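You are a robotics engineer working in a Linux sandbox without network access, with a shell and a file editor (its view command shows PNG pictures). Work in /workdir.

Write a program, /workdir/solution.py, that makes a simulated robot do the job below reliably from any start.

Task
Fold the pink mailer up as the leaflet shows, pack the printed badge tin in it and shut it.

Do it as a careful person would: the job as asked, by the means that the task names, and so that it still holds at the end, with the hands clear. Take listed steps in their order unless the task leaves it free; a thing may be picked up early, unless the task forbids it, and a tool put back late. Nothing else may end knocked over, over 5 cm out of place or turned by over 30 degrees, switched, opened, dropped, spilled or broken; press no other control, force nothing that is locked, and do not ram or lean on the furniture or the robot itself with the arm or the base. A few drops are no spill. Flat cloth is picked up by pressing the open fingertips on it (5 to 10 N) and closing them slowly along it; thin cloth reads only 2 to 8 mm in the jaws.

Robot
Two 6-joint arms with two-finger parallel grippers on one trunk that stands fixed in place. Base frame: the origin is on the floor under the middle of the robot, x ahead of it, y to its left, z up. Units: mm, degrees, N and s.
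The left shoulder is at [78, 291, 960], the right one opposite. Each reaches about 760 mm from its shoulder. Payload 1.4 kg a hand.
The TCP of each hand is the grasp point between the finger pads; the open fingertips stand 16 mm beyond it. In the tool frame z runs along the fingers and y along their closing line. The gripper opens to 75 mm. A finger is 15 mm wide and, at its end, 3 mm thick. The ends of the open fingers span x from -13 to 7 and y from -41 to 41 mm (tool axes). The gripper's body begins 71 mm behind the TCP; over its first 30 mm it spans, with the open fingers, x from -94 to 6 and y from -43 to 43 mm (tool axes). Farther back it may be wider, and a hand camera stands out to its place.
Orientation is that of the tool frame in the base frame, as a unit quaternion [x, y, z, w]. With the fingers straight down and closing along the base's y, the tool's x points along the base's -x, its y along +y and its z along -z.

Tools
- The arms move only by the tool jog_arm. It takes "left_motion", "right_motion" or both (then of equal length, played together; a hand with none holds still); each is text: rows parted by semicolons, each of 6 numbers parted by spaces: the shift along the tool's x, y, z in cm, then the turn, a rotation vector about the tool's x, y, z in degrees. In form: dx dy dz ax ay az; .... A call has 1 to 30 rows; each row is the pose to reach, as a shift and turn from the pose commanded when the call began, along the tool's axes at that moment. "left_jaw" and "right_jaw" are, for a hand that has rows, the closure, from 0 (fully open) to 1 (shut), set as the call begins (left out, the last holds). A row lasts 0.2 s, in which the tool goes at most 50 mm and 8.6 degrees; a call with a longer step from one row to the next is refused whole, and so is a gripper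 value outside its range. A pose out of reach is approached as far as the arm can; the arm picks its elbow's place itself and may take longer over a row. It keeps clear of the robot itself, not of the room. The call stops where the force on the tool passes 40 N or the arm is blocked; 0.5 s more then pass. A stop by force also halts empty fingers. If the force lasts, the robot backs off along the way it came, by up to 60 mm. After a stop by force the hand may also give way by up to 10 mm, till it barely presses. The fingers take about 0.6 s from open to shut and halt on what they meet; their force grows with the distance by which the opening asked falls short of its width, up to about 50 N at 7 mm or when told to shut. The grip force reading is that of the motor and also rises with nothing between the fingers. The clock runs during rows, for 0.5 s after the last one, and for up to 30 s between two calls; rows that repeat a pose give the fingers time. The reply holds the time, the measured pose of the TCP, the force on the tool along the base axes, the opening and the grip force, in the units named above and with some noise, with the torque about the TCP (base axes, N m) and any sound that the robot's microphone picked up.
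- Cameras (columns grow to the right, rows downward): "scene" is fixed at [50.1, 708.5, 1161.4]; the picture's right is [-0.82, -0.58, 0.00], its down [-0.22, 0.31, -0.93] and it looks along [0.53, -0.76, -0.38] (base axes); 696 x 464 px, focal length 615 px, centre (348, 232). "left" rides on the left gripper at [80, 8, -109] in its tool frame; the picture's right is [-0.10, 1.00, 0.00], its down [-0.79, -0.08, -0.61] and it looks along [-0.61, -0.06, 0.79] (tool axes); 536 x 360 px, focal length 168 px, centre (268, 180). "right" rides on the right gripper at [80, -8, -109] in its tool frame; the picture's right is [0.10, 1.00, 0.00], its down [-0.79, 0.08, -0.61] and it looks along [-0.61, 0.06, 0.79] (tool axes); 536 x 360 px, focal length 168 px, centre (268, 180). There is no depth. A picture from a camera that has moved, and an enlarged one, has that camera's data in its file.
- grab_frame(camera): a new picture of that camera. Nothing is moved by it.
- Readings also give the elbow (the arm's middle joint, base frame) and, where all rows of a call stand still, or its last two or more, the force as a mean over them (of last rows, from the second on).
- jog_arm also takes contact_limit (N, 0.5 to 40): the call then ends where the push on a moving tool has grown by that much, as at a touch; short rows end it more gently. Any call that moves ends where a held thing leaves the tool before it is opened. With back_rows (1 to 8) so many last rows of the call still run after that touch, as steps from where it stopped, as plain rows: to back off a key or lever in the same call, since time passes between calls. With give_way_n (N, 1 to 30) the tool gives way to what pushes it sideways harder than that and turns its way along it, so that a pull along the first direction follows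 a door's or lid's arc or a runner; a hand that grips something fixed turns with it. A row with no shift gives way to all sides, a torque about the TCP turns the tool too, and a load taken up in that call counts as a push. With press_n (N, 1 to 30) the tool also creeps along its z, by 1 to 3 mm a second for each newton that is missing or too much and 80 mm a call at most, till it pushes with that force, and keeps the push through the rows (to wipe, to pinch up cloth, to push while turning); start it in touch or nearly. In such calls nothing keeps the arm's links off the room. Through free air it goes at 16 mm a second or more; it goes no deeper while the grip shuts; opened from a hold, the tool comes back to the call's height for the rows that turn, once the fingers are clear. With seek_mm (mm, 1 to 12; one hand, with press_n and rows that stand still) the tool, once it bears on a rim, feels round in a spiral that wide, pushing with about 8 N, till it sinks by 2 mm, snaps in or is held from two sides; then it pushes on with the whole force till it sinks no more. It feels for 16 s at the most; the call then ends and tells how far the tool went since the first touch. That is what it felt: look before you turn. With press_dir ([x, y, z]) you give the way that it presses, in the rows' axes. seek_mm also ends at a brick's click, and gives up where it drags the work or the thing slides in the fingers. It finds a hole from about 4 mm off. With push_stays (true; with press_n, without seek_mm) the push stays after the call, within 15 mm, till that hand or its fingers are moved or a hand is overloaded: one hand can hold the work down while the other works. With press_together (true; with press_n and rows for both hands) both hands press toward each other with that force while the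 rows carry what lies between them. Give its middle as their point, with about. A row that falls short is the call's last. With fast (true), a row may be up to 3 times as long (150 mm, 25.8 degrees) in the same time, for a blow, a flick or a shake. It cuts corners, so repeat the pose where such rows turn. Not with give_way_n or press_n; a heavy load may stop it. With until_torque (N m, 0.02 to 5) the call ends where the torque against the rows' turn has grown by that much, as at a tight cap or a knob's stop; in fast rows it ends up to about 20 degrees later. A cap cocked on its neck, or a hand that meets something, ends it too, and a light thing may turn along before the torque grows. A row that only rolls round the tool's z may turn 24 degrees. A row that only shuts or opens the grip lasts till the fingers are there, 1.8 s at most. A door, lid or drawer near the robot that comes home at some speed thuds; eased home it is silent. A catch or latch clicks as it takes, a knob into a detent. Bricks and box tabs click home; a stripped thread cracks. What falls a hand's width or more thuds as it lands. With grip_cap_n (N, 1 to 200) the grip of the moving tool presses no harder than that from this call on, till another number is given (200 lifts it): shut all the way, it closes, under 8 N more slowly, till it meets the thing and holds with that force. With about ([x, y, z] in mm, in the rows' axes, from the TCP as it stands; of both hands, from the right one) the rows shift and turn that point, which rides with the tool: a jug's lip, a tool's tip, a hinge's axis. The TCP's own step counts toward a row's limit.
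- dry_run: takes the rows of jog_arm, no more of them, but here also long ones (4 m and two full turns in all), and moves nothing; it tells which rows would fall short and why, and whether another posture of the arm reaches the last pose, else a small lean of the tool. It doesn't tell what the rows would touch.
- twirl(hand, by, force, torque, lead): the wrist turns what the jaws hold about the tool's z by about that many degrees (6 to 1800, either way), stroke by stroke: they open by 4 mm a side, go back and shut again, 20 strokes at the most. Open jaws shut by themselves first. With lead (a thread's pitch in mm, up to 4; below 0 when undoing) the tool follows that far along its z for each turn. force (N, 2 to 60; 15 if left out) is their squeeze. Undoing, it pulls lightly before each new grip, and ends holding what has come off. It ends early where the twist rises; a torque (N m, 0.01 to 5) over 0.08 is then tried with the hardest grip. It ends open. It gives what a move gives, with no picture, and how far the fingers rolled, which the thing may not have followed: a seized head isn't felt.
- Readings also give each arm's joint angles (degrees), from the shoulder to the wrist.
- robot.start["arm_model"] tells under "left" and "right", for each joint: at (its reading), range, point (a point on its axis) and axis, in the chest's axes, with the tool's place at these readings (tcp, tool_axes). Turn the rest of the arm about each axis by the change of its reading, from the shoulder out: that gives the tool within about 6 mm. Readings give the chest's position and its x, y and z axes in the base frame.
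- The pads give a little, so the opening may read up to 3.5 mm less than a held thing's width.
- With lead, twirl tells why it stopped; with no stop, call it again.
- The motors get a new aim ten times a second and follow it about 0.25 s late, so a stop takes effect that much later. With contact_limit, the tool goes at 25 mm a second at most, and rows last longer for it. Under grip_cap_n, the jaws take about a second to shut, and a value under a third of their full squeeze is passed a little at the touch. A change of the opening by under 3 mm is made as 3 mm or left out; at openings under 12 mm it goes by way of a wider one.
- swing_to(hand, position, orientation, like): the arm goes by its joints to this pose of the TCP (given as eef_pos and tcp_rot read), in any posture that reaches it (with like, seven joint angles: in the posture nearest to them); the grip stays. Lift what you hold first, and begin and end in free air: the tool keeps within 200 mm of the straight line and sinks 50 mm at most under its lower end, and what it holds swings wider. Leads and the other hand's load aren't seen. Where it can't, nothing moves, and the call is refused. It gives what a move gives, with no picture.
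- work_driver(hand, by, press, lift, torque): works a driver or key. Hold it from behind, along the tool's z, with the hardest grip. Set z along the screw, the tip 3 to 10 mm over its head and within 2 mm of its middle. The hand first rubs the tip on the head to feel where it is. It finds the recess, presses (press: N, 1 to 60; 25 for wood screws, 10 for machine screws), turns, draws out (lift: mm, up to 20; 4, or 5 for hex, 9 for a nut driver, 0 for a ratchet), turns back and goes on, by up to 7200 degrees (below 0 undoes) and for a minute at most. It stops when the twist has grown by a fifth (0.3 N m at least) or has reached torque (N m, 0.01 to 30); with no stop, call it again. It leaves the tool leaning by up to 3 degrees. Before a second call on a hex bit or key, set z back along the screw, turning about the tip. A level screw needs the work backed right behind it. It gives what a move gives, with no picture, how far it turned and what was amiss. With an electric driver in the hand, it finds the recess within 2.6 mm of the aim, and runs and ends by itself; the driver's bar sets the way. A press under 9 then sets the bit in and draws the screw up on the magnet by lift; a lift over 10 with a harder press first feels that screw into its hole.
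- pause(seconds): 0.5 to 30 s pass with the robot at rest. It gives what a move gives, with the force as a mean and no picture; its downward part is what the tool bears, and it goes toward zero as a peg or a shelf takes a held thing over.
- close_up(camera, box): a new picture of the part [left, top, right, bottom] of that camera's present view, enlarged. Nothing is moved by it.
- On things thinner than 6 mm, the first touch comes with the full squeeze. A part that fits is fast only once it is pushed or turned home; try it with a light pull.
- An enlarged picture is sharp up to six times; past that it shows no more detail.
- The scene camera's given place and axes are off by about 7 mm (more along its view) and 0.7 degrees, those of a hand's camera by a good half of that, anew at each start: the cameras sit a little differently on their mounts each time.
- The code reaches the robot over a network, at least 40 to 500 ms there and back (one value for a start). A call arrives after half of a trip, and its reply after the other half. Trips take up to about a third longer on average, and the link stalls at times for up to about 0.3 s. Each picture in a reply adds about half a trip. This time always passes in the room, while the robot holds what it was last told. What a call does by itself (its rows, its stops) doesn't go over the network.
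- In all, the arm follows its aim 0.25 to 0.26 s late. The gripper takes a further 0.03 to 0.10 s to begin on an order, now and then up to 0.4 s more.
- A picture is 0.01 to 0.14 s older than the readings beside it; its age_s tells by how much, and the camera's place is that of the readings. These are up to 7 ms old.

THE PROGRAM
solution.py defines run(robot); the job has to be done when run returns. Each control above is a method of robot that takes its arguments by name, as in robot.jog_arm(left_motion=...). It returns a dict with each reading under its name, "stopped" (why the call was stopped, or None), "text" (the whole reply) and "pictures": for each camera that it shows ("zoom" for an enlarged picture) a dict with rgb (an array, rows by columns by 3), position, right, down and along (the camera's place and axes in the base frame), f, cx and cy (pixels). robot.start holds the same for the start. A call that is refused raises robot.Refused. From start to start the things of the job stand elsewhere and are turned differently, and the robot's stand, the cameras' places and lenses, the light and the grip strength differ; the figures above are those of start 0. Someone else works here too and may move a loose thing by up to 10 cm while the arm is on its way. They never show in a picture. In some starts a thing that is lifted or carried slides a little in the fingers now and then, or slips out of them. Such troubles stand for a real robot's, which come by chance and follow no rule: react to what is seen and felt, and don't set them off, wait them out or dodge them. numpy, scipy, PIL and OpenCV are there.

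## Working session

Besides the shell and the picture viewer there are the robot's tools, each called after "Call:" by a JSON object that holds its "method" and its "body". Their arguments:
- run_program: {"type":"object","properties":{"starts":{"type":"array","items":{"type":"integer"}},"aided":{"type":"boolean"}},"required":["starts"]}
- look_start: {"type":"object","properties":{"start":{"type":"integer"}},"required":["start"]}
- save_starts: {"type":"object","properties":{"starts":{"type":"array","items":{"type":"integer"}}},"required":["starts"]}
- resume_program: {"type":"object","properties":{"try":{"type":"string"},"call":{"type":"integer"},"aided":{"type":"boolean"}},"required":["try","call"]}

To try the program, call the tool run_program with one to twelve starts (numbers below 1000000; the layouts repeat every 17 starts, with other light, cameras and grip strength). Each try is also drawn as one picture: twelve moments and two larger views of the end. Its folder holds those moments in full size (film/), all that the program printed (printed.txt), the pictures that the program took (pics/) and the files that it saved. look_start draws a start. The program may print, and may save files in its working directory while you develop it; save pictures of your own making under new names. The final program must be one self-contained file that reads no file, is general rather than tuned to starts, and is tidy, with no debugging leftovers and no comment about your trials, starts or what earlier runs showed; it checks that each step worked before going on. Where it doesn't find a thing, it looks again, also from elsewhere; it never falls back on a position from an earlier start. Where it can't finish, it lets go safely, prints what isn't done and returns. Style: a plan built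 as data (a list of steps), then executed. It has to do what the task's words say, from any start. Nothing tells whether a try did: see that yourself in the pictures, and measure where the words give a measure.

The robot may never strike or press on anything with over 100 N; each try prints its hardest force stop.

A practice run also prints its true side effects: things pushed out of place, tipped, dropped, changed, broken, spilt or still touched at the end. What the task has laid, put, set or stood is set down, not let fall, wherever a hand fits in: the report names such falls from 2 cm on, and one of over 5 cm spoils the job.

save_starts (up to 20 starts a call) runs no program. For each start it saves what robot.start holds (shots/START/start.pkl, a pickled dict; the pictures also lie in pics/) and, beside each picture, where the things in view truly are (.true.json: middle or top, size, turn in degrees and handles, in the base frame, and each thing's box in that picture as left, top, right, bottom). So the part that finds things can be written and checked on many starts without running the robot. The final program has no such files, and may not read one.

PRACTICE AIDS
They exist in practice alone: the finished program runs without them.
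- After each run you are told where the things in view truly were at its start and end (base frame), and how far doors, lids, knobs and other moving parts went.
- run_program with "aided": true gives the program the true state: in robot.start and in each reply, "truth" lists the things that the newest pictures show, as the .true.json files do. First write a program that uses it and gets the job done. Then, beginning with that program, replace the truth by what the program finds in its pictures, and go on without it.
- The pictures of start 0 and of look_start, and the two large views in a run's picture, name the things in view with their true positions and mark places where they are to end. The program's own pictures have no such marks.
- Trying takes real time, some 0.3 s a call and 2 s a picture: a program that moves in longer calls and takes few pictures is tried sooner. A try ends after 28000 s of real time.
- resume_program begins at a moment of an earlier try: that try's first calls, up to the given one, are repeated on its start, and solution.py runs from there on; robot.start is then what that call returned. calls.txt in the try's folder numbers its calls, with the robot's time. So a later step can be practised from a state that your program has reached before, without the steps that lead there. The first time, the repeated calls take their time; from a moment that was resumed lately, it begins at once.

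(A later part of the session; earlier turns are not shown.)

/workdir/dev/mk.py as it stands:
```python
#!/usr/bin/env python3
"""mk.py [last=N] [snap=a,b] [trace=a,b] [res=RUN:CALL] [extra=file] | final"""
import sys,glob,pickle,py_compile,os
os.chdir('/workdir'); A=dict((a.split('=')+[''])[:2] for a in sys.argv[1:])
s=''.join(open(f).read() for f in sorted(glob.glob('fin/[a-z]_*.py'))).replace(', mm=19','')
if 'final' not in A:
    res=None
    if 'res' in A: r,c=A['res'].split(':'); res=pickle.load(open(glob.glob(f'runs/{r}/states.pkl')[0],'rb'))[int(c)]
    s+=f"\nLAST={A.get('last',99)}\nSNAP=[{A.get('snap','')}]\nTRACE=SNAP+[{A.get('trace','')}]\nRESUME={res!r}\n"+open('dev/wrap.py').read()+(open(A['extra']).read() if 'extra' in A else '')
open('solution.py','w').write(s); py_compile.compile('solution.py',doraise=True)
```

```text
truly, parts that move: pink mailer left front ear turns from 90 (shut) to 0 (open) degrees: -0 at the start, -42.2 to 172 on the way, 89.5 at the end; pink mailer left outer wall turns from 90 (shut) to 0 (open) degrees: -0 at the start, -8.4 to 90.5 on the way, 89.5 at the end; pink mailer front wall turns from 90 (shut) to 0 (open) degrees: 0 at the start, 0 to 150.7 on the way, 89.4 at the end; pink mailer left wall top turns from 90 (shut) to 0 (open) degrees: 0 at the start, 0 to 98.5 on the way, 89.9 at the end; pink mailer left inner wall turns from 90 (shut) to 0 (open) degrees: 0 at the start, 0 to 105.8 on the way, 89.3 at the end; pink mailer left back ear turns from 90 (shut) to 0 (open) degrees: 0 at the start, -31.2 to 171.6 on the way, 89.5 at the end; pink mailer back wall turns from 90 (shut) to 0 (open) degrees: -0 at the start, -0 to 148.2 on the way, 90.9 at the end; pink mailer right front ear turns from 90 (shut) to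 0 (open) degrees: -0 at the start, -41.7 to 172 on the way, 89.5 at the end
The mailer is folded, packed and shut.

start 60: the program ran to its end; ended at 1435 s after 579 calls; force stops 0; side effects: none; picture: runs/067_start60/film.png
truly, at the start (base frame, mm): pink mailer middle [460.0, 217.0, 741.0], turned -99.0 degrees; printed badge tin middle [510.0, -37.0, 752.0], turned -32.0 degrees; pink mailer inside top [463.0, 216.0, 743.0], turned -99.0 degrees; pink mailer front wall middle [378.0, 230.0, 741.0], turned to 0.0 degrees (shut 90.0, open 0.0); pink mailer left front ear middle [397.0, 343.0, 741.0], turned to -0.0 degrees (shut 90.0, open 0.0); pink mailer left outer wall middle [479.0, 336.0, 741.0], turned to -0.0 degrees (shut 90.0, open 0.0); pink mailer left wall top middle [484.0, 365.0, 741.0], turned to 0.0 degrees (shut 90.0, open 0.0); pink mailer left inner wall middle [488.0, 394.0, 741.0], turned to 0.0 degrees (shut 90.0, open 0.0); pink mailer right front ear middle [360.0, 117.0, 741.0], turned to -0.0 degrees (shut 90.0, open 0.0); pink mailer left back ear middle [559.0, 317.0, 741.0], turned to 0.0 degrees (shut 90.0, open 0.0); pink mailer back wall middle [542.0, 204.0, 741.0], turned to -0.0 degrees (shut 90.0, open 0.0); pink mailer right outer wall middle [440.0, 99.0, 741.0], turned to -0.0 degrees (shut 90.0, open 0.0); pink mailer right wall top middle [435.0, 69.0, 741.0], turned to 0.0 degrees (shut 90.0, open 0.0); pink mailer right inner wall middle [431.0, 40.0, 741.0], turned to 0.0 degrees (shut 90.0, open 0.0); pink mailer right back ear middle [522.0, 91.0, 741.0], turned to 0.0 degrees (shut 90.0, open 0.0); pink mailer left lid wing middle [639.0, 290.0, 741.0], turned to 0.0 degrees (shut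 90.0, open 0.0)
truly, at the end (base frame, mm): pink mailer right wall top middle [381.0, -83.0, 795.0], turned to 89.3 degrees (shut 90.0, open 0.0); pink mailer left wall top middle [392.0, 97.0, 795.0], turned to 89.9 degrees (shut 90.0, open 0.0); pink mailer right outer wall middle [381.0, -86.0, 768.0], turned to 89.5 degrees (shut 90.0, open 0.0); pink mailer left outer wall middle [392.0, 100.0, 768.0], turned to 89.5 degrees (shut 90.0, open 0.0); pink mailer right lid wing middle [382.0, -75.0, 773.0], turned to 90.6 degrees (shut 90.0, open 0.0); pink mailer left inner wall middle [392.0, 93.0, 768.0], turned to 89.3 degrees (shut 90.0, open 0.0); pink mailer lid middle [387.0, 7.0, 792.0], turned to 91.3 degrees (shut 90.0, open 0.0); pink mailer front wall middle [330.0, 11.0, 768.0], turned to 89.3 degrees (shut 90.0, open 0.0); pink mailer tuck flap middle [333.0, 10.0, 767.0], turned to 88.2 degrees (shut 90.0, open 0.0)
truly, parts that move: pink mailer front wall turns from 90 (shut) to 0 (open) degrees: 0 at the start, 0 to 153 on the way, 89.3 at the end; pink mailer left front ear turns from 90 (shut) to 0 (open) degrees: -0 at the start, -51.2 to 172 on the way, 89.5 at the end; pink mailer left outer wall turns from 90 (shut) to 0 (open) degrees: -0 at the start, -0 to 90.5 on the way, 89.5 at the end; pink mailer left wall top turns from 90 (shut) to 0 (open) degrees: 0 at the start, 0 to 98.3 on the way, 89.9 at the end; pink mailer left inner wall turns from 90 (shut) to 0 (open) degrees: 0 at the start, 0 to 108.7 on the way, 89.3 at the end; pink mailer right front ear turns from 90 (shut) to 0 (open) degrees: -0 at the start, -51.1 to 171.9 on the way, 89.5 at the end; pink mailer left back ear turns from 90 (shut) to 0 (open) degrees: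 0 at the start, -28.5 to 171.9 on the way, 89.5 at the end; pink mailer back wall turns from 90 (shut) to 0 (open) degrees: -0 at the start, -0 to 148.2 on the way, 91.1 at the end
The mailer is folded, packed and shut.

start 63: the program ran to its end; ended at 1406 s after 586 calls; force stops 0; side effects: none; picture: runs/067_start63/film.png
truly, at the start (base frame, mm): pink mailer middle [409.0, 108.0, 741.0], turned -116.0 degrees; printed badge tin middle [450.0, -115.0, 752.0], turned 138.0 degrees; pink mailer inside top [413.0, 106.0, 743.0], turned -116.0 degrees; pink mailer front wall middle [335.0, 144.0, 741.0], turned to 0.0 degrees (shut 90.0, open 0.0); pink mailer left front ear middle [386.0, 247.0, 741.0], turned to -0.0 degrees (shut 90.0, open 0.0); pink mailer right front ear middle [286.0, 40.0, 741.0], turned to -0.0 degrees (shut 90.0, open 0.0); pink mailer left outer wall middle [462.0, 216.0, 741.0], turned to -0.0 degrees (shut 90.0, open 0.0); pink mailer right outer wall middle [357.0, 0.0, 741.0], turned to -0.0 degrees (shut 90.0, open 0.0); pink mailer left wall top middle [475.0, 243.0, 741.0], turned to 0.0 degrees (shut 90.0, open 0.0); pink mailer right wall top middle [344.0, -27.0, 741.0], turned to 0.0 degrees (shut 90.0, open 0.0); pink mailer left inner wall middle [488.0, 269.0, 741.0], turned to 0.0 degrees (shut 90.0, open 0.0); pink mailer back wall middle [484.0, 71.0, 741.0], turned to -0.0 degrees (shut 90.0, open 0.0); pink mailer right inner wall middle [331.0, -53.0, 741.0], turned to 0.0 degrees (shut 90.0, open 0.0); pink mailer left back ear middle [533.0, 175.0, 741.0], turned to 0.0 degrees (shut 90.0, open 0.0); pink mailer right back ear middle [433.0, -31.0, 741.0], turned to 0.0 degrees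 (shut 90.0, open 0.0); pink mailer lid middle [557.0, 36.0, 741.0], turned to -0.0 degrees (shut 90.0, open 0.0)
truly, at the end (base frame, mm): pink mailer middle [387.0, -4.0, 741.0], turned -95.0 degrees; pink mailer right wall top middle [380.0, -93.0, 795.0], turned to 89.9 degrees (shut 90.0, open 0.0); pink mailer left wall top middle [395.0, 86.0, 795.0], turned to 89.2 degrees (shut 90.0, open 0.0); pink mailer right outer wall middle [380.0, -97.0, 768.0], turned to 89.5 degrees (shut 90.0, open 0.0); pink mailer right lid wing middle [381.0, -86.0, 773.0], turned to 88.8 degrees (shut 90.0, open 0.0); pink mailer left outer wall middle [395.0, 90.0, 768.0], turned to 89.5 degrees (shut 90.0, open 0.0); pink mailer left inner wall middle [395.0, 83.0, 769.0], turned to 90.0 degrees (shut 90.0, open 0.0); pink mailer lid middle [388.0, -4.0, 792.0], turned to 91.4 degrees (shut 90.0, open 0.0); pink mailer front wall middle [331.0, 1.0, 768.0], turned to 89.4 degrees (shut 90.0, open 0.0); mailer leaflet middle [792.0, 268.0, 873.0], turned -95.0 degrees
truly, parts that move: pink mailer front wall turns from 90 (shut) to 0 (open) degrees: 0 at the start, 0 to 148.2 on the way, 89.4 at the end; pink mailer left front ear turns from 90 (shut) to 0 (open) degrees: -0 at the start, -33.9 to 172 on the way, 89.5 at the end; pink mailer right front ear turns from 90 (shut) to 0 (open) degrees: -0 at the start, -32.8 to 172 on the way, 89.5 at the end; pink mailer left outer wall turns from 90 (shut) to 0 (open) degrees: -0 at the start, -0.1 to 90.5 on the way, 89.5 at the end; pink mailer right outer wall turns from 90 (shut) to 0 (open) degrees: -0 at the start, -0 to 90.5 on the way, 89.5 at the end; pink mailer left wall top turns from 90 (shut) to 0 (open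) degrees: 0 at the start, 0 to 98.7 on the way, 89.2 at the end; pink mailer right wall top turns from 90 (shut) to 0 (open) degrees: 0 at the start, -0.3 to 97 on the way, 89.9 at the end; pink mailer left inner wall turns from 90 (shut) to 0 (open) degrees: 0 at the start, 0 to 108.1 on the way, 90 at the end
The mailer is folded, packed and shut.

start 65: the program ran to its end; ended at 704 s after 311 calls; force stops 0; side effects: none; picture: runs/067_start65/film.png
truly, at the start (base frame, mm): pink mailer middle [470.0, 161.0, 741.0], turned -76.0 degrees; printed badge tin middle [520.0, -170.0, 752.0], turned 20.0 degrees; pink mailer inside top [474.0, 162.0, 743.0], turned -76.0 degrees; pink mailer left front ear middle [363.0, 252.0, 741.0], turned to -0.0 degrees (shut 90.0, open 0.0); pink mailer front wall middle [390.0, 141.0, 741.0], turned to 0.0 degrees (shut 90.0, open 0.0); pink mailer left outer wall middle [441.0, 277.0, 741.0], turned to -0.0 degrees (shut 90.0, open 0.0); pink mailer left wall top middle [434.0, 306.0, 741.0], turned to 0.0 degrees (shut 90.0, open 0.0); pink mailer left inner wall middle [427.0, 334.0, 741.0], turned to 0.0 degrees (shut 90.0, open 0.0); pink mailer left back ear middle [522.0, 292.0, 741.0], turned to 0.0 degrees (shut 90.0, open 0.0); pink mailer right front ear middle [418.0, 30.0, 741.0], turned to -0.0 degrees (shut 90.0, open 0.0); pink mailer back wall middle [551.0, 181.0, 741.0], turned to -0.0 degrees (shut 90.0, open 0.0); pink mailer right outer wall middle [499.0, 44.0, 741.0], turned to -0.0 degrees (shut 90.0, open 0.0); pink mailer right wall top middle [506.0, 15.0, 741.0], turned to 0.0 degrees (shut 90.0, open 0.0); pink mailer left lid wing middle [606.0, 299.0, 741.0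], turned to 0.0 degrees (shut 90.0, open 0.0); pink mailer right back ear middle [577.0, 69.0, 741.0], turned to 0.0 degrees (shut 90.0, open 0.0); pink mailer lid middle [630.0, 200.0, 741.0], turned to -0.0 degrees (shut 90.0, open 0.0)
truly, at the end (base frame, mm): pink mailer middle [397.0, 43.0, 741.0], turned -83.0 degrees; printed badge tin middle [453.0, -286.0, 752.0], turned 90.0 degrees; pink mailer inside top [400.0, 43.0, 743.0], turned -83.0 degrees; pink mailer left front ear middle [350.0, 127.0, 771.0], turned to 92.3 degrees (shut 90.0, open 0.0); pink mailer left lid wing middle [444.0, 150.0, 851.0], turned to -0.1 degrees (shut 90.0, open 0.0); pink mailer left back ear middle [418.0, 134.0, 768.0], turned to 93.3 degrees (shut 90.0, open 0.0); pink mailer left outer wall middle [382.0, 162.0, 742.0], turned to 0.0 degrees (shut 90.0, open 0.0); pink mailer lid middle [456.0, 50.0, 849.0], turned to -0.1 degrees (shut 90.0, open 0.0); pink mailer front wall middle [336.0, 35.0, 767.0], turned to 79.8 degrees (shut 90.0, open 0.0); pink mailer left wall top middle [379.0, 192.0, 742.0], turned to 1.0 degrees (shut 90.0, open 0.0); pink mailer back wall middle [454.0, 50.0, 768.0], turned to 88.0 degrees (shut 90.0, open 0.0); pink mailer left inner wall middle [375.0, 221.0, 743.0], turned to 1.1 degrees (shut 90.0, open 0.0); pink mailer tuck flap middle [459.0, 50.0, 927.0], turned to -0.0 degrees (shut 90.0, open 0.0); pink mailer right lid wing middle [468.0, -51.0, 851.0], turned to 1.2 degrees (shut 90.0, open 0.0); pink mailer right inner wall middle [418.0, -135.0, 742.0], turned to 0.3 degrees (shut 90.0, open 0.0); pink mailer right front ear middle [371.0, -50.0, 771.0], turned to 93.1 degrees (shut 90.0, open 0.0)
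truly, parts that move: pink mailer left front ear turns from 90 (shut) to 0 (open) degrees: -0 at the start, -25.2 to 172 on the way, 92.3 at the end; pink mailer front wall turns from 90 (shut) to 0 (open) degrees: 0 at the start, 0 to 134.8 on the way, 79.8 at the end; pink mailer left outer wall turns from 90 (shut) to 0 (open) degrees: -0 at the start, -0 to 0.1 on the way, 0 at the end; pink mailer left wall top turns from 90 (shut) to 0 (open) degrees: 0 at the start, 0 to 1.3 on the way, 1 at the end; pink mailer left inner wall turns from 90 (shut) to 0 (open) degrees: 0 at the start, 0 to 1.3 on the way, 1.1 at the end; pink mailer left back ear turns from 90 (shut) to 0 (open) degrees: 0 at the start, -30.8 to 171.9 on the way, 93.3 at the end; pink mailer right front ear turns from 90 (shut) to 0 (open) degrees: -0 at the start, -1.1 to 172 on the way, 93.1 at the end; pink mailer back wall turns from 90 (shut) to 0 (open) degrees: -0 at the start, -0 to 149.1 on the way, 88 at the end
Stopped: it doesn't stay as it should. Not done: square the walls; lift the left side flap; lift the right side flap; roll the right side over the ears and lock it; roll the left side over the ears and lock it; pack the tin; bring the left wing within reach; bend the left wing; crease the left wing; bring the right wing within reach; bend the right wing; crease the right wing; bend the tuck flap; crease the tuck flap; bring the box between the hands; crease the lid; tuck the flap in; press the lid home; take the hands away.

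start 66: the program ran to its end; ended at 1416 s after 575 calls; force stops 0; side effects: none; picture: runs/067_start66/film.png
truly, at the start (base frame, mm): pink mailer middle [419.0, 141.0, 741.0], turned -99.0 degrees; printed badge tin middle [426.0, -218.0, 752.0], turned -117.0 degrees; pink mailer inside top [423.0, 141.0, 743.0], turned -99.0 degrees; pink mailer front wall middle [337.0, 154.0, 741.0], turned to 0.0 degrees (shut 90.0, open 0.0); pink mailer left front ear middle [356.0, 267.0, 741.0], turned to -0.0 degrees (shut 90.0, open 0.0); pink mailer left outer wall middle [437.0, 260.0, 741.0], turned to -0.0 degrees (shut 90.0, open 0.0); pink mailer left wall top middle [442.0, 289.0, 741.0], turned to 0.0 degrees (shut 90.0, open 0.0); pink mailer left inner wall middle [447.0, 318.0, 741.0], turned to 0.0 degrees (shut 90.0, open 0.0); pink mailer right front ear middle [320.0, 41.0, 741.0], turned to -0.0 degrees (shut 90.0, open 0.0); pink mailer back wall middle [501.0, 128.0, 741.0], turned to -0.0 degrees (shut 90.0, open 0.0); pink mailer left back ear middle [517.0, 242.0, 741.0], turned to 0.0 degrees (shut 90.0, open 0.0); pink mailer right outer wall middle [400.0, 23.0, 741.0], turned to -0.0 degrees (shut 90.0, open 0.0); pink mailer right wall top middle [395.0, -7.0, 741.0], turned to 0.0 degrees (shut 90.0, open 0.0); pink mailer right back ear middle [482.0, 15.0, 741.0], turned to 0.0 degrees (shut 90.0, open 0.0); pink mailer right inner wall middle [391.0, -36.0, 741.0], turned to 0.0 degrees (shut 90.0, open 0.0); pink mailer lid middle [581.0, 116.0, 741.0], turned to -0.0 degrees (shut 90.0, open 0.0)
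truly, at the end (base frame, mm): pink mailer right wall top middle [371.0, -91.0, 795.0], turned to 89.4 degrees (shut 90.0, open 0.0); pink mailer left wall top middle [384.0, 89.0, 795.0], turned to 90.1 degrees (shut 90.0, open 0.0); pink mailer right outer wall middle [371.0, -94.0, 768.0], turned to 89.5 degrees (shut 90.0, open 0.0); pink mailer left outer wall middle [384.0, 92.0, 768.0], turned to 89.5 degrees (shut 90.0, open 0.0); pink mailer right lid wing middle [372.0, -83.0, 773.0], turned to 88.8 degrees (shut 90.0, open 0.0); pink mailer left inner wall middle [383.0, 85.0, 768.0], turned to 89.1 degrees (shut 90.0, open 0.0); pink mailer lid middle [378.0, -1.0, 792.0], turned to 91.2 degrees (shut 90.0, open 0.0); pink mailer front wall middle [321.0, 3.0, 768.0], turned to 89.3 degrees (shut 90.0, open 0.0)
truly, parts that move: pink mailer front wall turns from 90 (shut) to 0 (open) degrees: 0 at the start, 0 to 151.5 on the way, 89.3 at the end; pink mailer left front ear turns from 90 (shut) to 0 (open) degrees: -0 at the start, -45.6 to 172 on the way, 89.5 at the end; pink mailer left outer wall turns from 90 (shut) to 0 (open) degrees: -0 at the start, -0 to 90.5 on the way, 89.5 at the end; pink mailer left wall top turns from 90 (shut) to 0 (open) degrees: 0 at the start, 0 to 98.9 on the way, 90.1 at the end; pink mailer left inner wall turns from 90 (shut) to 0 (open) degrees: 0 at the start, 0 to 106.4 on the way, 89.1 at the end; pink mailer right front ear turns from 90 (shut) to 0 (open) degrees: -0 at the start, -45.3 to 172 on the way, 89.5 at the end; pink mailer back wall turns from 90 (shut) to 0 (open) degrees: -0 at the start, -0 to 148.3 on the way, 91.2 at the end; pink mailer left back ear turns from 90 (shut) to 0 (open) degrees: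 0 at the start, -29.1 to 171.9 on the way, 89.5 at the end
The mailer is folded, packed and shut.

start 67: the program ran to its end; ended at 1489 s after 596 calls; force stops 0; side effects: none; picture: runs/067_start67/film.png
truly, at the start (base frame, mm): pink mailer middle [380.0, 241.0, 741.0], turned -76.0 degrees; printed badge tin middle [387.0, -121.0, 752.0], turned -165.0 degrees; pink mailer inside top [384.0, 242.0, 743.0], turned -76.0 degrees; pink mailer left outer wall middle [352.0, 357.0, 741.0], turned to -0.0 degrees (shut 90.0, open 0.0); pink mailer left wall top middle [345.0, 386.0, 741.0], turned to 0.0 degrees (shut 90.0, open 0.0); pink mailer left front ear middle [274.0, 333.0, 741.0], turned to -0.0 degrees (shut 90.0, open 0.0); pink mailer left back ear middle [432.0, 372.0, 741.0], turned to 0.0 degrees (shut 90.0, open 0.0); pink mailer left inner wall middle [338.0, 415.0, 741.0], turned to 0.0 degrees (shut 90.0, open 0.0); pink mailer front wall middle [300.0, 221.0, 741.0], turned to 0.0 degrees (shut 90.0, open 0.0); pink mailer back wall middle [461.0, 261.0, 741.0], turned to -0.0 degrees (shut 90.0, open 0.0); pink mailer right front ear middle [328.0, 110.0, 741.0], turned to -0.0 degrees (shut 90.0, open 0.0); pink mailer right inner wall middle [423.0, 67.0, 741.0], turned to 0.0 degrees (shut 90.0, open 0.0); pink mailer left lid wing middle [517.0, 379.0, 741.0], turned to 0.0 degrees (shut 90.0, open 0.0); pink mailer right wall top middle [416.0, 95.0, 741.0], turned to 0.0 degrees (shut 90.0, open 0.0); pink mailer lid middle [540.0, 280.0, 741.0], turned to -0.0 degrees (shut 90.0, open 0.0); pink mailer right outer wall middle [409.0, 124.0, 741.0], turned to -0.0 degrees (shut 90.0, open 0.0)
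truly, at the end (base frame, mm): pink mailer right wall top middle [367.0, -91.0, 795.0], turned to 89.9 degrees (shut 90.0, open 0.0); pink mailer left wall top middle [382.0, 89.0, 795.0], turned to 89.7 degrees (shut 90.0, open 0.0); pink mailer right outer wall middle [367.0, -95.0, 768.0], turned to 89.5 degrees (shut 90.0, open 0.0); pink mailer right lid wing middle [368.0, -83.0, 773.0], turned to 90.9 degrees (shut 90.0, open 0.0); pink mailer left outer wall middle [383.0, 92.0, 768.0], turned to 89.5 degrees (shut 90.0, open 0.0); pink mailer right inner wall middle [367.0, -87.0, 769.0], turned to 89.4 degrees (shut 90.0, open 0.0); pink mailer left inner wall middle [382.0, 85.0, 769.0], turned to 89.5 degrees (shut 90.0, open 0.0); pink mailer lid middle [375.0, -1.0, 792.0], turned to 91.3 degrees (shut 90.0, open 0.0); pink mailer front wall middle [318.0, 3.0, 768.0], turned to 89.4 degrees (shut 90.0, open 0.0); mailer leaflet middle [724.0, 70.0, 873.0], turned -97.0 degrees
truly, parts that move: pink mailer left outer wall turns from 90 (shut) to 0 (open) degrees: -0 at the start, -10.4 to 90.5 on the way, 89.5 at the end; pink mailer left wall top turns from 90 (shut) to 0 (open) degrees: 0 at the start, 0 to 98.5 on the way, 89.7 at the end; pink mailer left front ear turns from 90 (shut) to 0 (open) degrees: -0 at the start, -38.9 to 172 on the way, 89.5 at the end; pink mailer left back ear turns from 90 (shut) to 0 (open) degrees: 0 at the start, -29.2 to 167.2 on the way, 89.5 at the end; pink mailer left inner wall turns from 90 (shut) to 0 (open) degrees: 0 at the start, 0 to 105.9 on the way, 89.5 at the end; pink mailer front wall turns from 90 (shut) to 0 (open) degrees: 0 at the start, 0 to 149.5 on the way, 89.4 at the end; pink mailer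 back wall turns from 90 (shut) to 0 (open) degrees: -0 at the start, -0 to 148.1 on the way, 91.1 at the end; pink mailer right front ear turns from 90 (shut) to 0 (open) degrees: -0 at the start, -37.6 to 172 on the way, 89.5 at the end
The mailer is folded, packed and shut.

start 55: the program ran to its end; ended at 1582 s after 684 calls; force stops 0; side effects: none; picture: runs/067_start55/film.png
truly, at the start (base frame, mm): pink mailer middle [369.0, 231.0, 741.0], turned 35.0 degrees; printed badge tin middle [361.0, -168.0, 752.0], turned 177.0 degrees; pink mailer inside top [366.0, 234.0, 743.0], turned 35.0 degrees; pink mailer left front ear middle [321.0, 98.0, 741.0], turned to -0.0 degrees (shut 90.0, open 0.0); pink mailer back wall middle [321.0, 299.0, 741.0], turned to -0.0 degrees (shut 90.0, open 0.0); pink mailer left inner wall middle [222.0, 128.0, 741.0], turned to 0.0 degrees (shut 90.0, open 0.0); pink mailer left wall top middle [246.0, 145.0, 741.0], turned to 0.0 degrees (shut 90.0, open 0.0); pink mailer lid middle [275.0, 366.0, 741.0], turned to -0.0 degrees (shut 90.0, open 0.0); pink mailer left outer wall middle [270.0, 162.0, 741.0], turned to -0.0 degrees (shut 90.0, open 0.0); pink mailer right back ear middle [416.0, 363.0, 741.0], turned to 0.0 degrees (shut 90.0, open 0.0); pink mailer right lid wing middle [357.0, 424.0, 741.0], turned to 0.0 degrees (shut 90.0, open 0.0); pink mailer left back ear middle [228.0, 232.0, 741.0], turned to 0.0 degrees (shut 90.0, open 0.0); pink mailer left lid wing middle [191.0, 309.0, 741.0], turned to 0.0 degrees (shut 90.0, open 0.0); pink mailer right outer wall middle [467.0, 299.0, 741.0], turned to -0.0 degrees (shut 90.0, open 0.0); pink mailer tuck flap middle [230.0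, 429.0, 741.0], turned to -0.0 degrees (shut 90.0, open 0.0); pink mailer right wall top middle [492.0, 316.0, 741.0], turned to 0.0 degrees (shut 90.0, open 0.0)
truly, at the end (base frame, mm): pink mailer middle [391.0, 1.0, 741.0], turned -94.0 degrees; pink mailer right wall top middle [385.0, -89.0, 795.0], turned to 90.0 degrees (shut 90.0, open 0.0); pink mailer left wall top middle [398.0, 91.0, 795.0], turned to 89.6 degrees (shut 90.0, open 0.0); pink mailer right outer wall middle [385.0, -92.0, 768.0], turned to 89.5 degrees (shut 90.0, open 0.0); pink mailer right lid wing middle [386.0, -81.0, 773.0], turned to 88.8 degrees (shut 90.0, open 0.0); pink mailer right inner wall middle [385.0, -85.0, 768.0], turned to 89.3 degrees (shut 90.0, open 0.0); pink mailer left outer wall middle [398.0, 94.0, 768.0], turned to 89.5 degrees (shut 90.0, open 0.0); pink mailer left inner wall middle [397.0, 87.0, 769.0], turned to 89.6 degrees (shut 90.0, open 0.0); pink mailer lid middle [392.0, 1.0, 792.0], turned to 91.4 degrees (shut 90.0, open 0.0); pink mailer front wall middle [335.0, 5.0, 768.0], turned to 89.4 degrees (shut 90.0, open 0.0); mailer leaflet middle [658.0, 223.0, 873.0], turned -100.0 degrees
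truly, parts that move: pink mailer left front ear turns from 90 (shut) to 0 (open) degrees: -0 at the start, -28 to 172 on the way, 89.5 at the end; pink mailer back wall turns from 90 (shut) to 0 (open) degrees: -0 at the start, -0 to 147.6 on the way, 91 at the end; pink mailer left inner wall turns from 90 (shut) to 0 (open) degrees: 0 at the start, 0 to 108.9 on the way, 89.6 at the end; pink mailer left wall top turns from 90 (shut) to 0 (open) degrees: 0 at the start, -0.4 to 98.6 on the way, 89.6 at the end; pink mailer lid turns from 90 (shut) to 0 (open) degrees: -0 at the start, -6.3 to 91.4 on the way, 91.4 at the end; pink mailer left outer wall turns from 90 (shut) to 0 (open) degrees: -0 at the start, -0 to 90.5 on the way, 89.5 at the end; pink mailer right back ear turns from 90 (shut) to 0 (open) degrees: 0 at the start, -27.8 to 172 on the way, 89.5 at the end; pink mailer right lid wing turns from 90 (shut) to 0 (open) degrees: 0 at the start, -1.4 to 167.6 on the way, 88.8 at the end
The mailer is folded, packed and shut.
```

```bash
cd /workdir; ls runs/067_start51 runs/067_start51/pics | head -20; ls runs/067_start51/pics | wc -l; tail -60 runs/067_start51/calls.txt | cut -c1-150; cat dev/wrap.py
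```

```text
runs/067_start51:
calls.txt
film
film.png
pics
printed.txt
solution.py

runs/067_start51/pics:
000_left.json
000_left.png
000_right.json
000_right.png
000_scene.json
000_scene.png
005_left.json
005_left.png
006_right.json
006_right.png
008_left.json
270
469 1215.8 s grab_frame
470 1216.6 s grab_frame
471 1220.6 s jog_arm
472 1222.6 s jog_arm
473 1224.3 s jog_arm
474 1225.5 s jog_arm
475 1227.8 s jog_arm
476 1230.2 s jog_arm
477 1233.2 s jog_arm
478 1235.6 s jog_arm
479 1240.2 s jog_arm
480 1240.7 s grab_frame
481 1245.6 s jog_arm
482 1246.0 s grab_frame
483 1249.2 s jog_arm
484 1251.4 s jog_arm
485 1253.2 s jog_arm
486 1254.3 s jog_arm
487 1259.9 s jog_arm
488 1262.9 s jog_arm
489 1264.7 s jog_arm
490 1266.8 s jog_arm
491 1269.5 s jog_arm
492 1270.0 s grab_frame
493 1273.6 s jog_arm
494 1274.1 s grab_frame
495 1279.8 s jog_arm
496 1282.0 s jog_arm
497 1283.8 s jog_arm
498 1285.0 s jog_arm
499 1290.6 s jog_arm
500 1293.6 s jog_arm
501 1295.3 s jog_arm
502 1297.5 s jog_arm
503 1300.2 s jog_arm
504 1300.7 s grab_frame
505 1304.3 s jog_arm
506 1304.8 s grab_frame
507 1310.5 s jog_arm
508 1312.7 s jog_arm
509 1314.5 s jog_arm
510 1315.7 s jog_arm
511 1321.3 s jog_arm
512 1324.2 s jog_arm
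513 1326.0 s jog_arm
514 1328.2 s jog_arm
515 1330.9 s jog_arm
516 1331.3 s grab_frame
517 1335.0 s jog_arm
518 1335.5 s grab_frame
519 1338.6 s jog_arm
520 1340.8 s jog_arm
521 1342.5 s jog_arm
522 1344.1 s jog_arm
523 1345.7 s jog_arm
524 1347.2 s jog_arm
525 1348.4 s jog_arm
526 1349.7 s jog_arm
527 1350.9 s swing_to
528 1352.0 s swing_to

# ===== dev wrapper
import pickle,sys,time,traceback
from PIL import Image
np.set_printoptions(precision=0,suppress=True,linewidth=200)
class Proxy:
    def __init__(s,r):
        s.r=r; s.start=r.start; s.Refused=r.Refused; s.n=0; s.T={}; s.f=open('log.txt','w'); s.t=0; s.scene=r.start.get('pictures',{}).get('scene'); s.note(r.start); s.step=-1; s.old={}; s.olds={}; s.where=""
    def log(s,*a): print(f'[{s.n}]',*a,file=s.f,flush=True)
    def note(s,r):
        for t in (r.get('truth') or []): s.T[t['name'].replace('pink mailer ','').replace(' wall top',' top').replace(' wall','').replace('lid wing','wing').replace(' flap','')]=dict(t,n=s.n)
        s.t=r.get('t',s.t)
        if 'left_eef_pos' in r: s.last=r
        for l in r['text'].split('\n'):
            if l.startswith('heard'): s.log(l)
    def __getattr__(s,k):
        def f(**a):
            try: r=getattr(s.r,k)(**a)
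            except s.Refused as e: s.n+=1; s.log('REFUSED',k,e); raise
            s.n+=1; s.note(r); return r
        return f
def short(k): return ''.join(w[0] for w in k.split()) if ' ' in k else k
def truth_of(P,since):
    ang={k:v['now'] for k,v in P.T.items() if 'now' in v and v['n']>since and k in PANELS}; m=P.T.get('pink mailer')
    if not m or m['n']<=since: return None,ang
    fr=panel_frames(ang); A=[(0,0,0)];Q=[m['centre']]
    for k in ang:
        if PANELS[k].parent=='floor': A.append(PANELS[k].crease);Q.append(P.T[k]['pivot'])
    return least_squares(lambda x:np.r_[(apply(on_table(x),A)-Q)[:,:2].ravel(),x[2]-m['yaw']],[*m['centre'][:2],m['yaw']]).x,ang
def state(job,since,tag):
    P=job.robot; pl,ang=truth_of(P,since); m=P.T.get('pink mailer',{}); old=getattr(P,'old',{}); P.old=dict(job.angles)
    P.log(tag,job.place,'' if pl is None else 'err %s'%(job.place-pl),f"TILT {m['tilt']}" if m.get('tilt') else '',' '.join(f"{short(k)}={v:.0f}"+(f"({ang[k]:.0f})" if k in ang and abs(ang[k]-v)>2.5 else '') for k,v in job.angles.items() if abs(v-old.get(k,0))>2.5 or abs(ang.get(k,v)-v)>4))
def snap(job,name):
    P=job.robot; p=P.scene; d=np.r_[job.place[:2],790]-p['position']; z=d@p['along']; w=min(210*p['f']/z,347)
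    u=np.clip(p['cx']+p['f']*(d@p['right'])/z,w,696-w); v=np.clip(p['cy']+p['f']*(d@p['down'])/z,w*2/3,464-w*2/3); n=P.n
    ims=[cv2.resize(P.close_up(camera='scene',box=[int(x) for x in (u-w,v-w*2/3,u+w,v+w*2/3)])['pictures']['zoom']['rgb'],(536,360))]+[P.grab_frame(camera=h)['pictures'][h]['rgb'] for h in name[1:]]
    Image.fromarray(np.hstack(ims)).save(f's{n:03d}_{name[0]}.png'); pl,ang=truth_of(P,n); old=getattr(P,'olds',{}); P.olds={**old,**ang}
    P.log('   snap',pl,P.T.get('pink mailer',{}).get('tilt') or '',' '.join(f'{short(k)}={v:.0f}' for k,v in ang.items() if abs(v-old.get(k,0))>1.5))
_fit,_look,_play,_init,_fe,_ft=fit_mailer,Job.look,Rig.play,Setback.__init__,fit_errors,find_tin
_vi=View.__init__
def vi(s,p,c,b): _vi(s,p,c,b); s.raw=({k:p[k] for k in ('rgb','f','cx','cy')},b)
View.__init__=vi
def fit_mailer(views,place,angles,unsure,*a,**k):
    r=_fit(views,place,angles,unsure,*a,**k); PX.shares.append(round(r[2],2))
    pickle.dump(([(v.raw[0],v.camera,v.raw[1]) for v in views],place,angles,unsure,a,truth_of(PX,PX.n-len(views)-2)),open(f'look{PX.n:03d}.pkl','wb')); return r
def fit_errors(*a):
    r=_fe(*a); PX.log('calib',[len(x) for x in a[0]],'misfit %.2f'%r[2]); return r
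def find_tin(views,*a,**k):
    r=_ft(views,*a,**k); t=PX.T.get('printed badge tin'); PX.log('tin',r,t and (t['centre'],t['yaw']))
    if len(views)<5: pickle.dump(([(v.raw[0],v.camera,v.raw[1]) for v in views],a,k,t),open(f'tin{PX.n:03d}.pkl','wb'))
    return r
def look(job,*a,**k):
    n=PX.n; PX.shares=[]
    try: _look(job,*a,**k)
    finally: state(job,n,f'  look{PX.shares}'.replace('np.float64',''))
def play(job,moves,*a,**k):
    fr=sys._getframe(1)
    while fr.f_code.co_name in ('move','travel','lift','sweep','<lambda>'): fr=fr.f_back
    PX.where=f'{fr.f_code.co_name}+{fr.f_lineno-fr.f_code.co_firstlineno}'
    try: _play(job,moves,*a,**k)
    finally:
        if job.place is not None:
            for h in moves:
                arm=job.arms[h]; B=inv(job.frame); c=tip_of(B@arm.aim); e=tip_of(B@arm.tool)-c
                if PX.step in TRACE or norm(e)>11: PX.log('   ',PX.where,h[0],'aim',c,'err',e,'push',B[:3,:3]@arm.push,'gap',arm.gap)
    if PX.step in SNAP and fr.f_code.co_name not in ('withdraw','calibrate','take','leave','let_go'): snap(job,(PX.where,list(moves)[0]))
def init(s,*a): _init(s,*a); PX.log('SETBACK',getattr(PX,'where',''),str(a[0])[:230])
Job.look,Rig.play,Setback.__init__=look,play,init
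def run(robot):
    global PX
    PX=Proxy(robot); PX.shares=[]; job=Job(PX); first=0; states={}
    if RESUME:
        d,first,PX.n,PX.scene,PX.T=pickle.loads(RESUME)
        for h in HANDS: job.arms[h].__dict__.update(d['arms'][h])
        d.pop('arms'); d['holds']={h:(Press if len(v)>4 else Clamp)(*v) for h,v in d['holds'].items()}; d['stand']=Stand(*d['stand']); d['rounds']=[[Sighting(Shot(*s),c,w) for s,c,w in r] for r in d['rounds']]; job.__dict__.update(d)
    try:
        for i,step in list(enumerate(PLAN))[first:LAST+1]:
            PX.step=i; PX.log(f'STEP {i} {step.name} t={PX.t:.0f}')
            try: carry_out(job,step)
            except (Setback,robot.Refused) as e: PX.log('GAVE UP',e); print('GAVE UP',i,step.name,e); job.let_go(); return
            if i==0: PX.log('edges',np.r_[job.front_edge,job.right_edge,job.stand.frame[0,3]],'site',job.flat_site)
            if step.act in (survey,recalibrate): state(job,PX.n-8,'  at')
            PX.pause(seconds=.5); d={k:v for k,v in job.__dict__.items() if k!='robot'}; d['arms']={h:a.__dict__ for h,a in job.arms.items()}; d['stand']=tuple(job.stand); d['holds']={h:tuple(v) for h,v in job.holds.items()}; d['rounds']=[[(tuple(s._replace(picture=None)),c,w) for s,c,w in r] for r in job.rounds]
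            states[PX.n]=pickle.dumps((d,i+1,PX.n,{k:v for k,v in PX.scene.items() if k!='rgb'},PX.T)); pickle.dump(states,open('states.pkl','wb'))
        PX.log(f'END t={PX.t:.0f}')
    except Exception: PX.log("CRASH",[l[:110] for l in traceback.format_exc().splitlines() if "^^" not in l][-5:]); print('CRASH')
```

```bash
cd /workdir && cat fin/k_lid.py
```

```text
# ---------------------------------------------------------------- the lid

TUCKED_IN = [(lid, 179 - lid) for lid in range(91, 66, -2)]
NOT_TUCKED_IN = [(lid, tuck) for lid in range(30, 66, 4) for tuck in range(55, 90, 8)]


def bend_wing(job, hand):
    """Pinches a wing of the lid and turns it forward."""
    wing, before = hand + " wing", job.angles
    flat = {**before, wing: 0}
    grip = riding(wing, flat, astride(wing, flat, (OUT[hand] * 111, 183), attitude(hand, 27, 0, 90)))
    job.expect(wing, 0, 65, 85)
    job.expect("tuck", -25, before["tuck"] - 5, 10)
    job.travel(hand, backed(grip(before), 60), 40)
    pinch(job, hand, grip(before))
    job.sweep(hand, lambda a: grip({**before, wing: a}), before[wing], 122, step=6, dwell=2)
    job.sweep(hand, lambda a: grip({**before, wing: a}), 122, 64, step=7)
    job.move(hand, gap=30)
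    job.move(hand, backed(job.here(hand), 60), mm=12)
    job.look()


def crease_wing(job, hand):
    """Sweeps a bent wing on to the lid with one finger and squeezes both between the fingers."""
    s, wing, before, rot = OUT[hand], hand + " wing", job.angles, attitude(hand, 55, 0, 90)
    rest, squeeze = before[wing], 14

    def frame_at(angle):
        return panel_frames({**before, wing: angle})[wing]

    def tool_at(angle):
        return at_tip(rot, apply(frame_at(angle), (s * ramp(angle, (90, 145), (113, 116)), 175, 0)), 50, -Y, -6)

    job.expect(wing, rest - 10, 92, 108)
    job.travel(hand, shifted(tool_at(rest - 10), s * 45, 0, 30), 50)
    job.move(hand, tool_at(rest - 10), mm=12)
    job.sweep(hand, tool_at, rest - 10, 140,
              lambda a: frame_at(a)[:3, 2] * ramp(a, (rest - 5, rest + 5, 120, 150), (0, 1.5, 4.3, 4.8)))
    both = at_tip(rot, apply(panel_frames(before)["lid"], (s * 32, 170, squeeze / 2)))
    job.move(hand, *(shifted(both, s * out, -3, 0) for out in (14, 7, 0)), gap=26, push=-2 * s * X, mm=19)
    job.move(hand, both, both, both, gap=squeeze, push=NO_PUSH, mm=19)
    job.move(hand, shifted(both, s * 10, -12, 0), shifted(both, s * 20, -24, 0), gap=FULL_GAP, mm=19)
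    job.move(hand, shifted(job.here(hand), s * 70, 0, 30), mm=12)
    job.look()


def bend_tuck(job, hand):
    """Pinches the tuck flap from above and leans it forward."""
    before = job.angles
    grip = riding("tuck", before, astride("tuck", before, (OUT[hand] * 10, 243), attitude(hand, 35, 0, 90)))

    def tool_at(angle):
        return grip({**before, "tuck": angle, "lid": before["lid"] - angle / 6})

    job.expect("tuck", -10, 22, 40)
    job.travel(hand, stance(hand, 140, 50, 225, 35, 0, 90), 50)
    job.move(hand, backed(tool_at(0), 50))
    pinch(job, hand, tool_at(0))
    job.sweep(hand, tool_at, 0, 56, lambda a: 2.5 * Y, dwell=3)
    job.sweep(hand, tool_at, 56, 25, step=8)
    job.move(hand, gap=50)
    job.move(hand, backed(job.here(hand), 50), stance(hand, 140, 20, 225, 35, 10, 90), mm=19)
    job.look()


def crease_tuck(job, hand):
    """Curls the leaning tuck flap down, with its edge riding on the fingers' sloping back."""
    s, before = OUT[hand], job.angles
    rest = before["tuck"]

    def edge(angle, y=266.8):
        return apply(panel_frames({**before, "tuck": angle})["tuck"], (s * 25, y, 0))

    def tool_at(angle):
        rot = attitude(hand, ramp(angle, (70, 140), (50, 30)), ramp(angle, (90, 150), (0, 22)))
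        return pose(rot, edge(angle) - rot @ (-24, 0, TIP - 20))

    def push_at(angle):
        way = unit((s * 25, 57, 54) - edge(angle))
        lever = abs(np.cross(edge(0, 219.1) - edge(angle), way)[0])
        return way * min(10, 3.1 * min(angle - rest + 20, 25 + 0.42 * angle) / lever)

    job.expect("tuck", rest - 10, 74, 100)
    job.expect("lid", -16, before["lid"], 24)
    job.travel(hand, shifted(tool_at(rest), s * 120, 0, 35), 0)
    job.move(hand, shifted(tool_at(rest), 0, 0, 35))
    job.move(hand, tool_at(rest), mm=8)
    job.sweep(hand, tool_at, rest, 138, push_at, step=4, dwell=3)
    job.sweep(hand, tool_at, 138, 64, step=8)
    job.move(hand, shifted(job.here(hand), s * 40, 0, 25), shifted(job.here(hand), s * 120, 0, 25), mm=19)
    job.look()


def crease_lid(job, hand):
    """Folds the lid forward by pressing down on its ridge."""
    s, before = OUT[hand], job.angles

    def tool_at(angle):
        ridge = apply(panel_frames({**before, "lid": angle})["lid"], PANELS["tuck"].crease)
        return at_tip(attitude(hand, 35, ramp(angle, (0, 70), (-10, 8))), ridge + (0, -1.5, 3))

    def push_at(angle):
        return -Z * 1.2 / max(sin(angle), 0.24) - Y * ramp(angle, (0, 14), (1, 0))

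    first = tool_at(before["lid"])
    job.expect("lid", -10, 38, 56)
    job.travel(hand, shifted(first, s * 130, 0, 25), 0)
    job.move(hand, shifted(first, 0, 0, 22))
    job.move(hand, first, mm=6)
    job.move(hand, push=push_at(before["lid"]))
    job.sweep(hand, tool_at, before["lid"], 72, push_at, step=3, dwell=3)
    job.sweep(hand, tool_at, 72, 35, step=6)
    job.move(hand, shifted(job.here(hand), 0, 0, 25), shifted(job.here(hand), s * 120, 0, 25), mm=19)
    job.look()


def shut_lid(job, hand):
    """One hand spans lid and tuck flap and steers the flap in; the other backs the box, then presses the lid home."""
    s, other, before = OUT[hand], OTHER[hand], job.angles
    rest, axes = before["lid"], job.frame[:3, :3]

    def lid(angle):
        return panel_frames({**before, "lid": angle})["lid"]

    def spanning(angle, gap):
        return at_tip(attitude(hand, 33, angle - 51, 90), apply(lid(angle), (s * 32, 165, 0)), gap, Y, 5)

    def push_at(angle):
        return lid(angle)[:3, 2] * (angle - rest + 20) / 28

    def squeeze(angle, gap, force):
        job.play({hand: Move([job.frame @ spanning(angle, gap)] * 3, gap, axes @ (push_at(angle) + force * Y)),
                  other: Move(push=axes @ (-force * Y))}, 12)

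    job.expect_one_of(("lid", "tuck"), TUCKED_IN + NOT_TUCKED_IN)
    behind, first = touch(["back"], before, (s * 32, 92), attitude(other, 52, -3, 48), 60), spanning(rest, FULL_GAP)
    job.travel(other, shifted(behind, 0, 25, 70), 0)
    job.move(other, shifted(behind, 0, 10, 0), behind, mm=12)
    job.travel(hand, shifted(first, s * 110, 0, 75), FULL_GAP)
    job.move(hand, shifted(first, 0, 0, 75))
    job.move(hand, first, mm=10)
    job.sweep(hand, lambda a: spanning(a, FULL_GAP), rest, 56, push_at, step=3)
    for gap, force in ((66, 0.7), (58, 1.5), (52, 2.3), (47, 3)):
        squeeze(56, gap, force)
    job.sweep(hand, lambda a: spanning(a, 47), 56, 73, lambda a: push_at(a) + 3 * Y, step=3)
    squeeze(73, 47, 0)
    job.move(other, shifted(behind, 0, 10, 0), shifted(behind, -s * 40, 15, 90), mm=15)
    reach_lid(job, other, 78)
    way_out = ((0, -3, 3), (0, -8, 10), (0, -8, 45), (s * 110, -8, 60))
    job.move(hand, *(shifted(job.here(hand), *by) for by in way_out), gap=70, push=NO_PUSH, mm=12)
    press_lid(job, other, 78)


def on_lid(job, hand, angle):
    lid = panel_frames({**job.angles, "lid": angle})["lid"]
    return at_tip(attitude(hand, 40, 0, 90), apply(lid, (OUT[hand] * 44, 192, 0)), corner=5)


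def reach_lid(job, hand, angle):
    tool = on_lid(job, hand, angle)
    job.travel(hand, shifted(tool, OUT[hand] * 110, 0, 57), 0)
    job.move(hand, shifted(tool, 0, 2, 37), mm=19)
    job.move(hand, tool, push=-1.5 * Z, mm=6)


def press_lid(job, hand, start):
    """Presses the lid down, and keeps it there till its crease has taken a set."""
    job.expect_one_of(("lid", "tuck"), TUCKED_IN + NOT_TUCKED_IN)
    job.sweep(hand, lambda a: on_lid(job, hand, a), start, 91, lambda a: -3 * Z, step=3)
    job.move(hand, push=-6 * Z)
    job.robot.pause(seconds=25)
    job.move(hand, push=NO_PUSH)
    job.lift(hand, 130)
    job.look()


def press_lid_home(job, hand):
    reach_lid(job, hand, job.angles["lid"])
    press_lid(job, hand, job.angles["lid"])
```

```bash
cd /workdir && ls runs/067_start51/pics | grep png | tail -22 | tr '\n' ' '; ls runs/067_start51/film; python3 - <<'E'
from PIL import Image
import glob
fs=sorted(glob.glob('runs/067_start51/pics/*.png'))[-12:]
ims=[Image.open(f).convert('RGB') for f in fs]
W=Image.new('RGB',(536*3,360*4))
for i,m in enumerate(ims): W.paste(m,(536*(i%3),360*(i//3)))
W.save('tmp/v.png')
E
```

```text
476_left.png 477_right.png 479_left.png 480_right.png 491_left.png 493_left.png 503_left.png 505_left.png 516_left.png 518_left.png 523_left.png 524_right.png 526_left.png 527_right.png 537_right.png 539_right.png 550_right.png 552_right.png 562_right.png 564_right.png 575_right.png 577_right.png 00_0s.png
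01_34s.png
02_86s.png
03_126s.png
04_204s.png
05_300s.png
06_482s.png
07_670s.png
08_827s.png
09_969s.png
10_1193s.png
11_1352s.png
```

View /workdir/tmp/v.png

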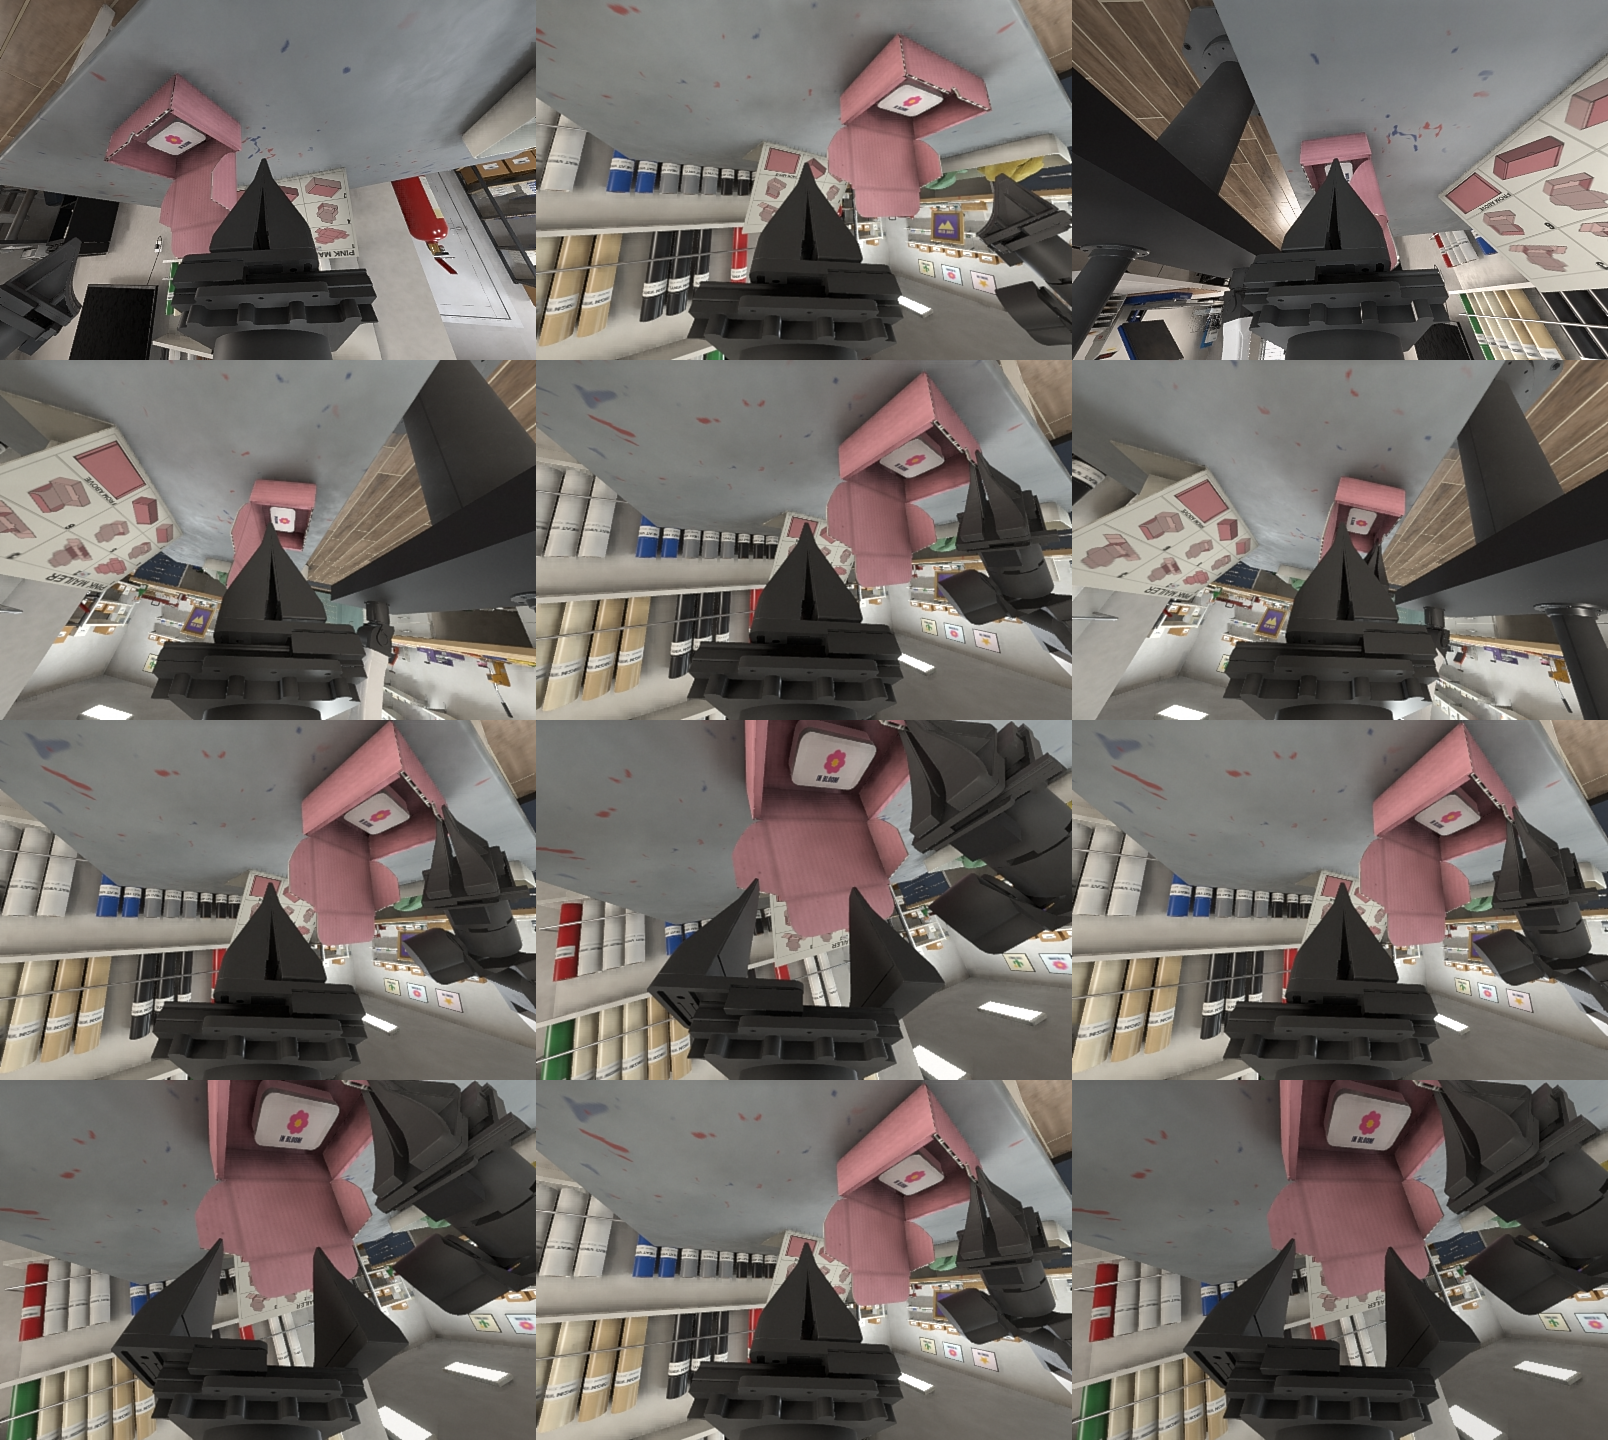

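```bash
cd /workdir && python3 dev/mk.py snap=12,27 trace=9,10,11,17,24,26 && timeout 550 python3 dev/mock.py 2 2>&1 | tail -1
```

```text
mock ok t=1275 calls=643
```

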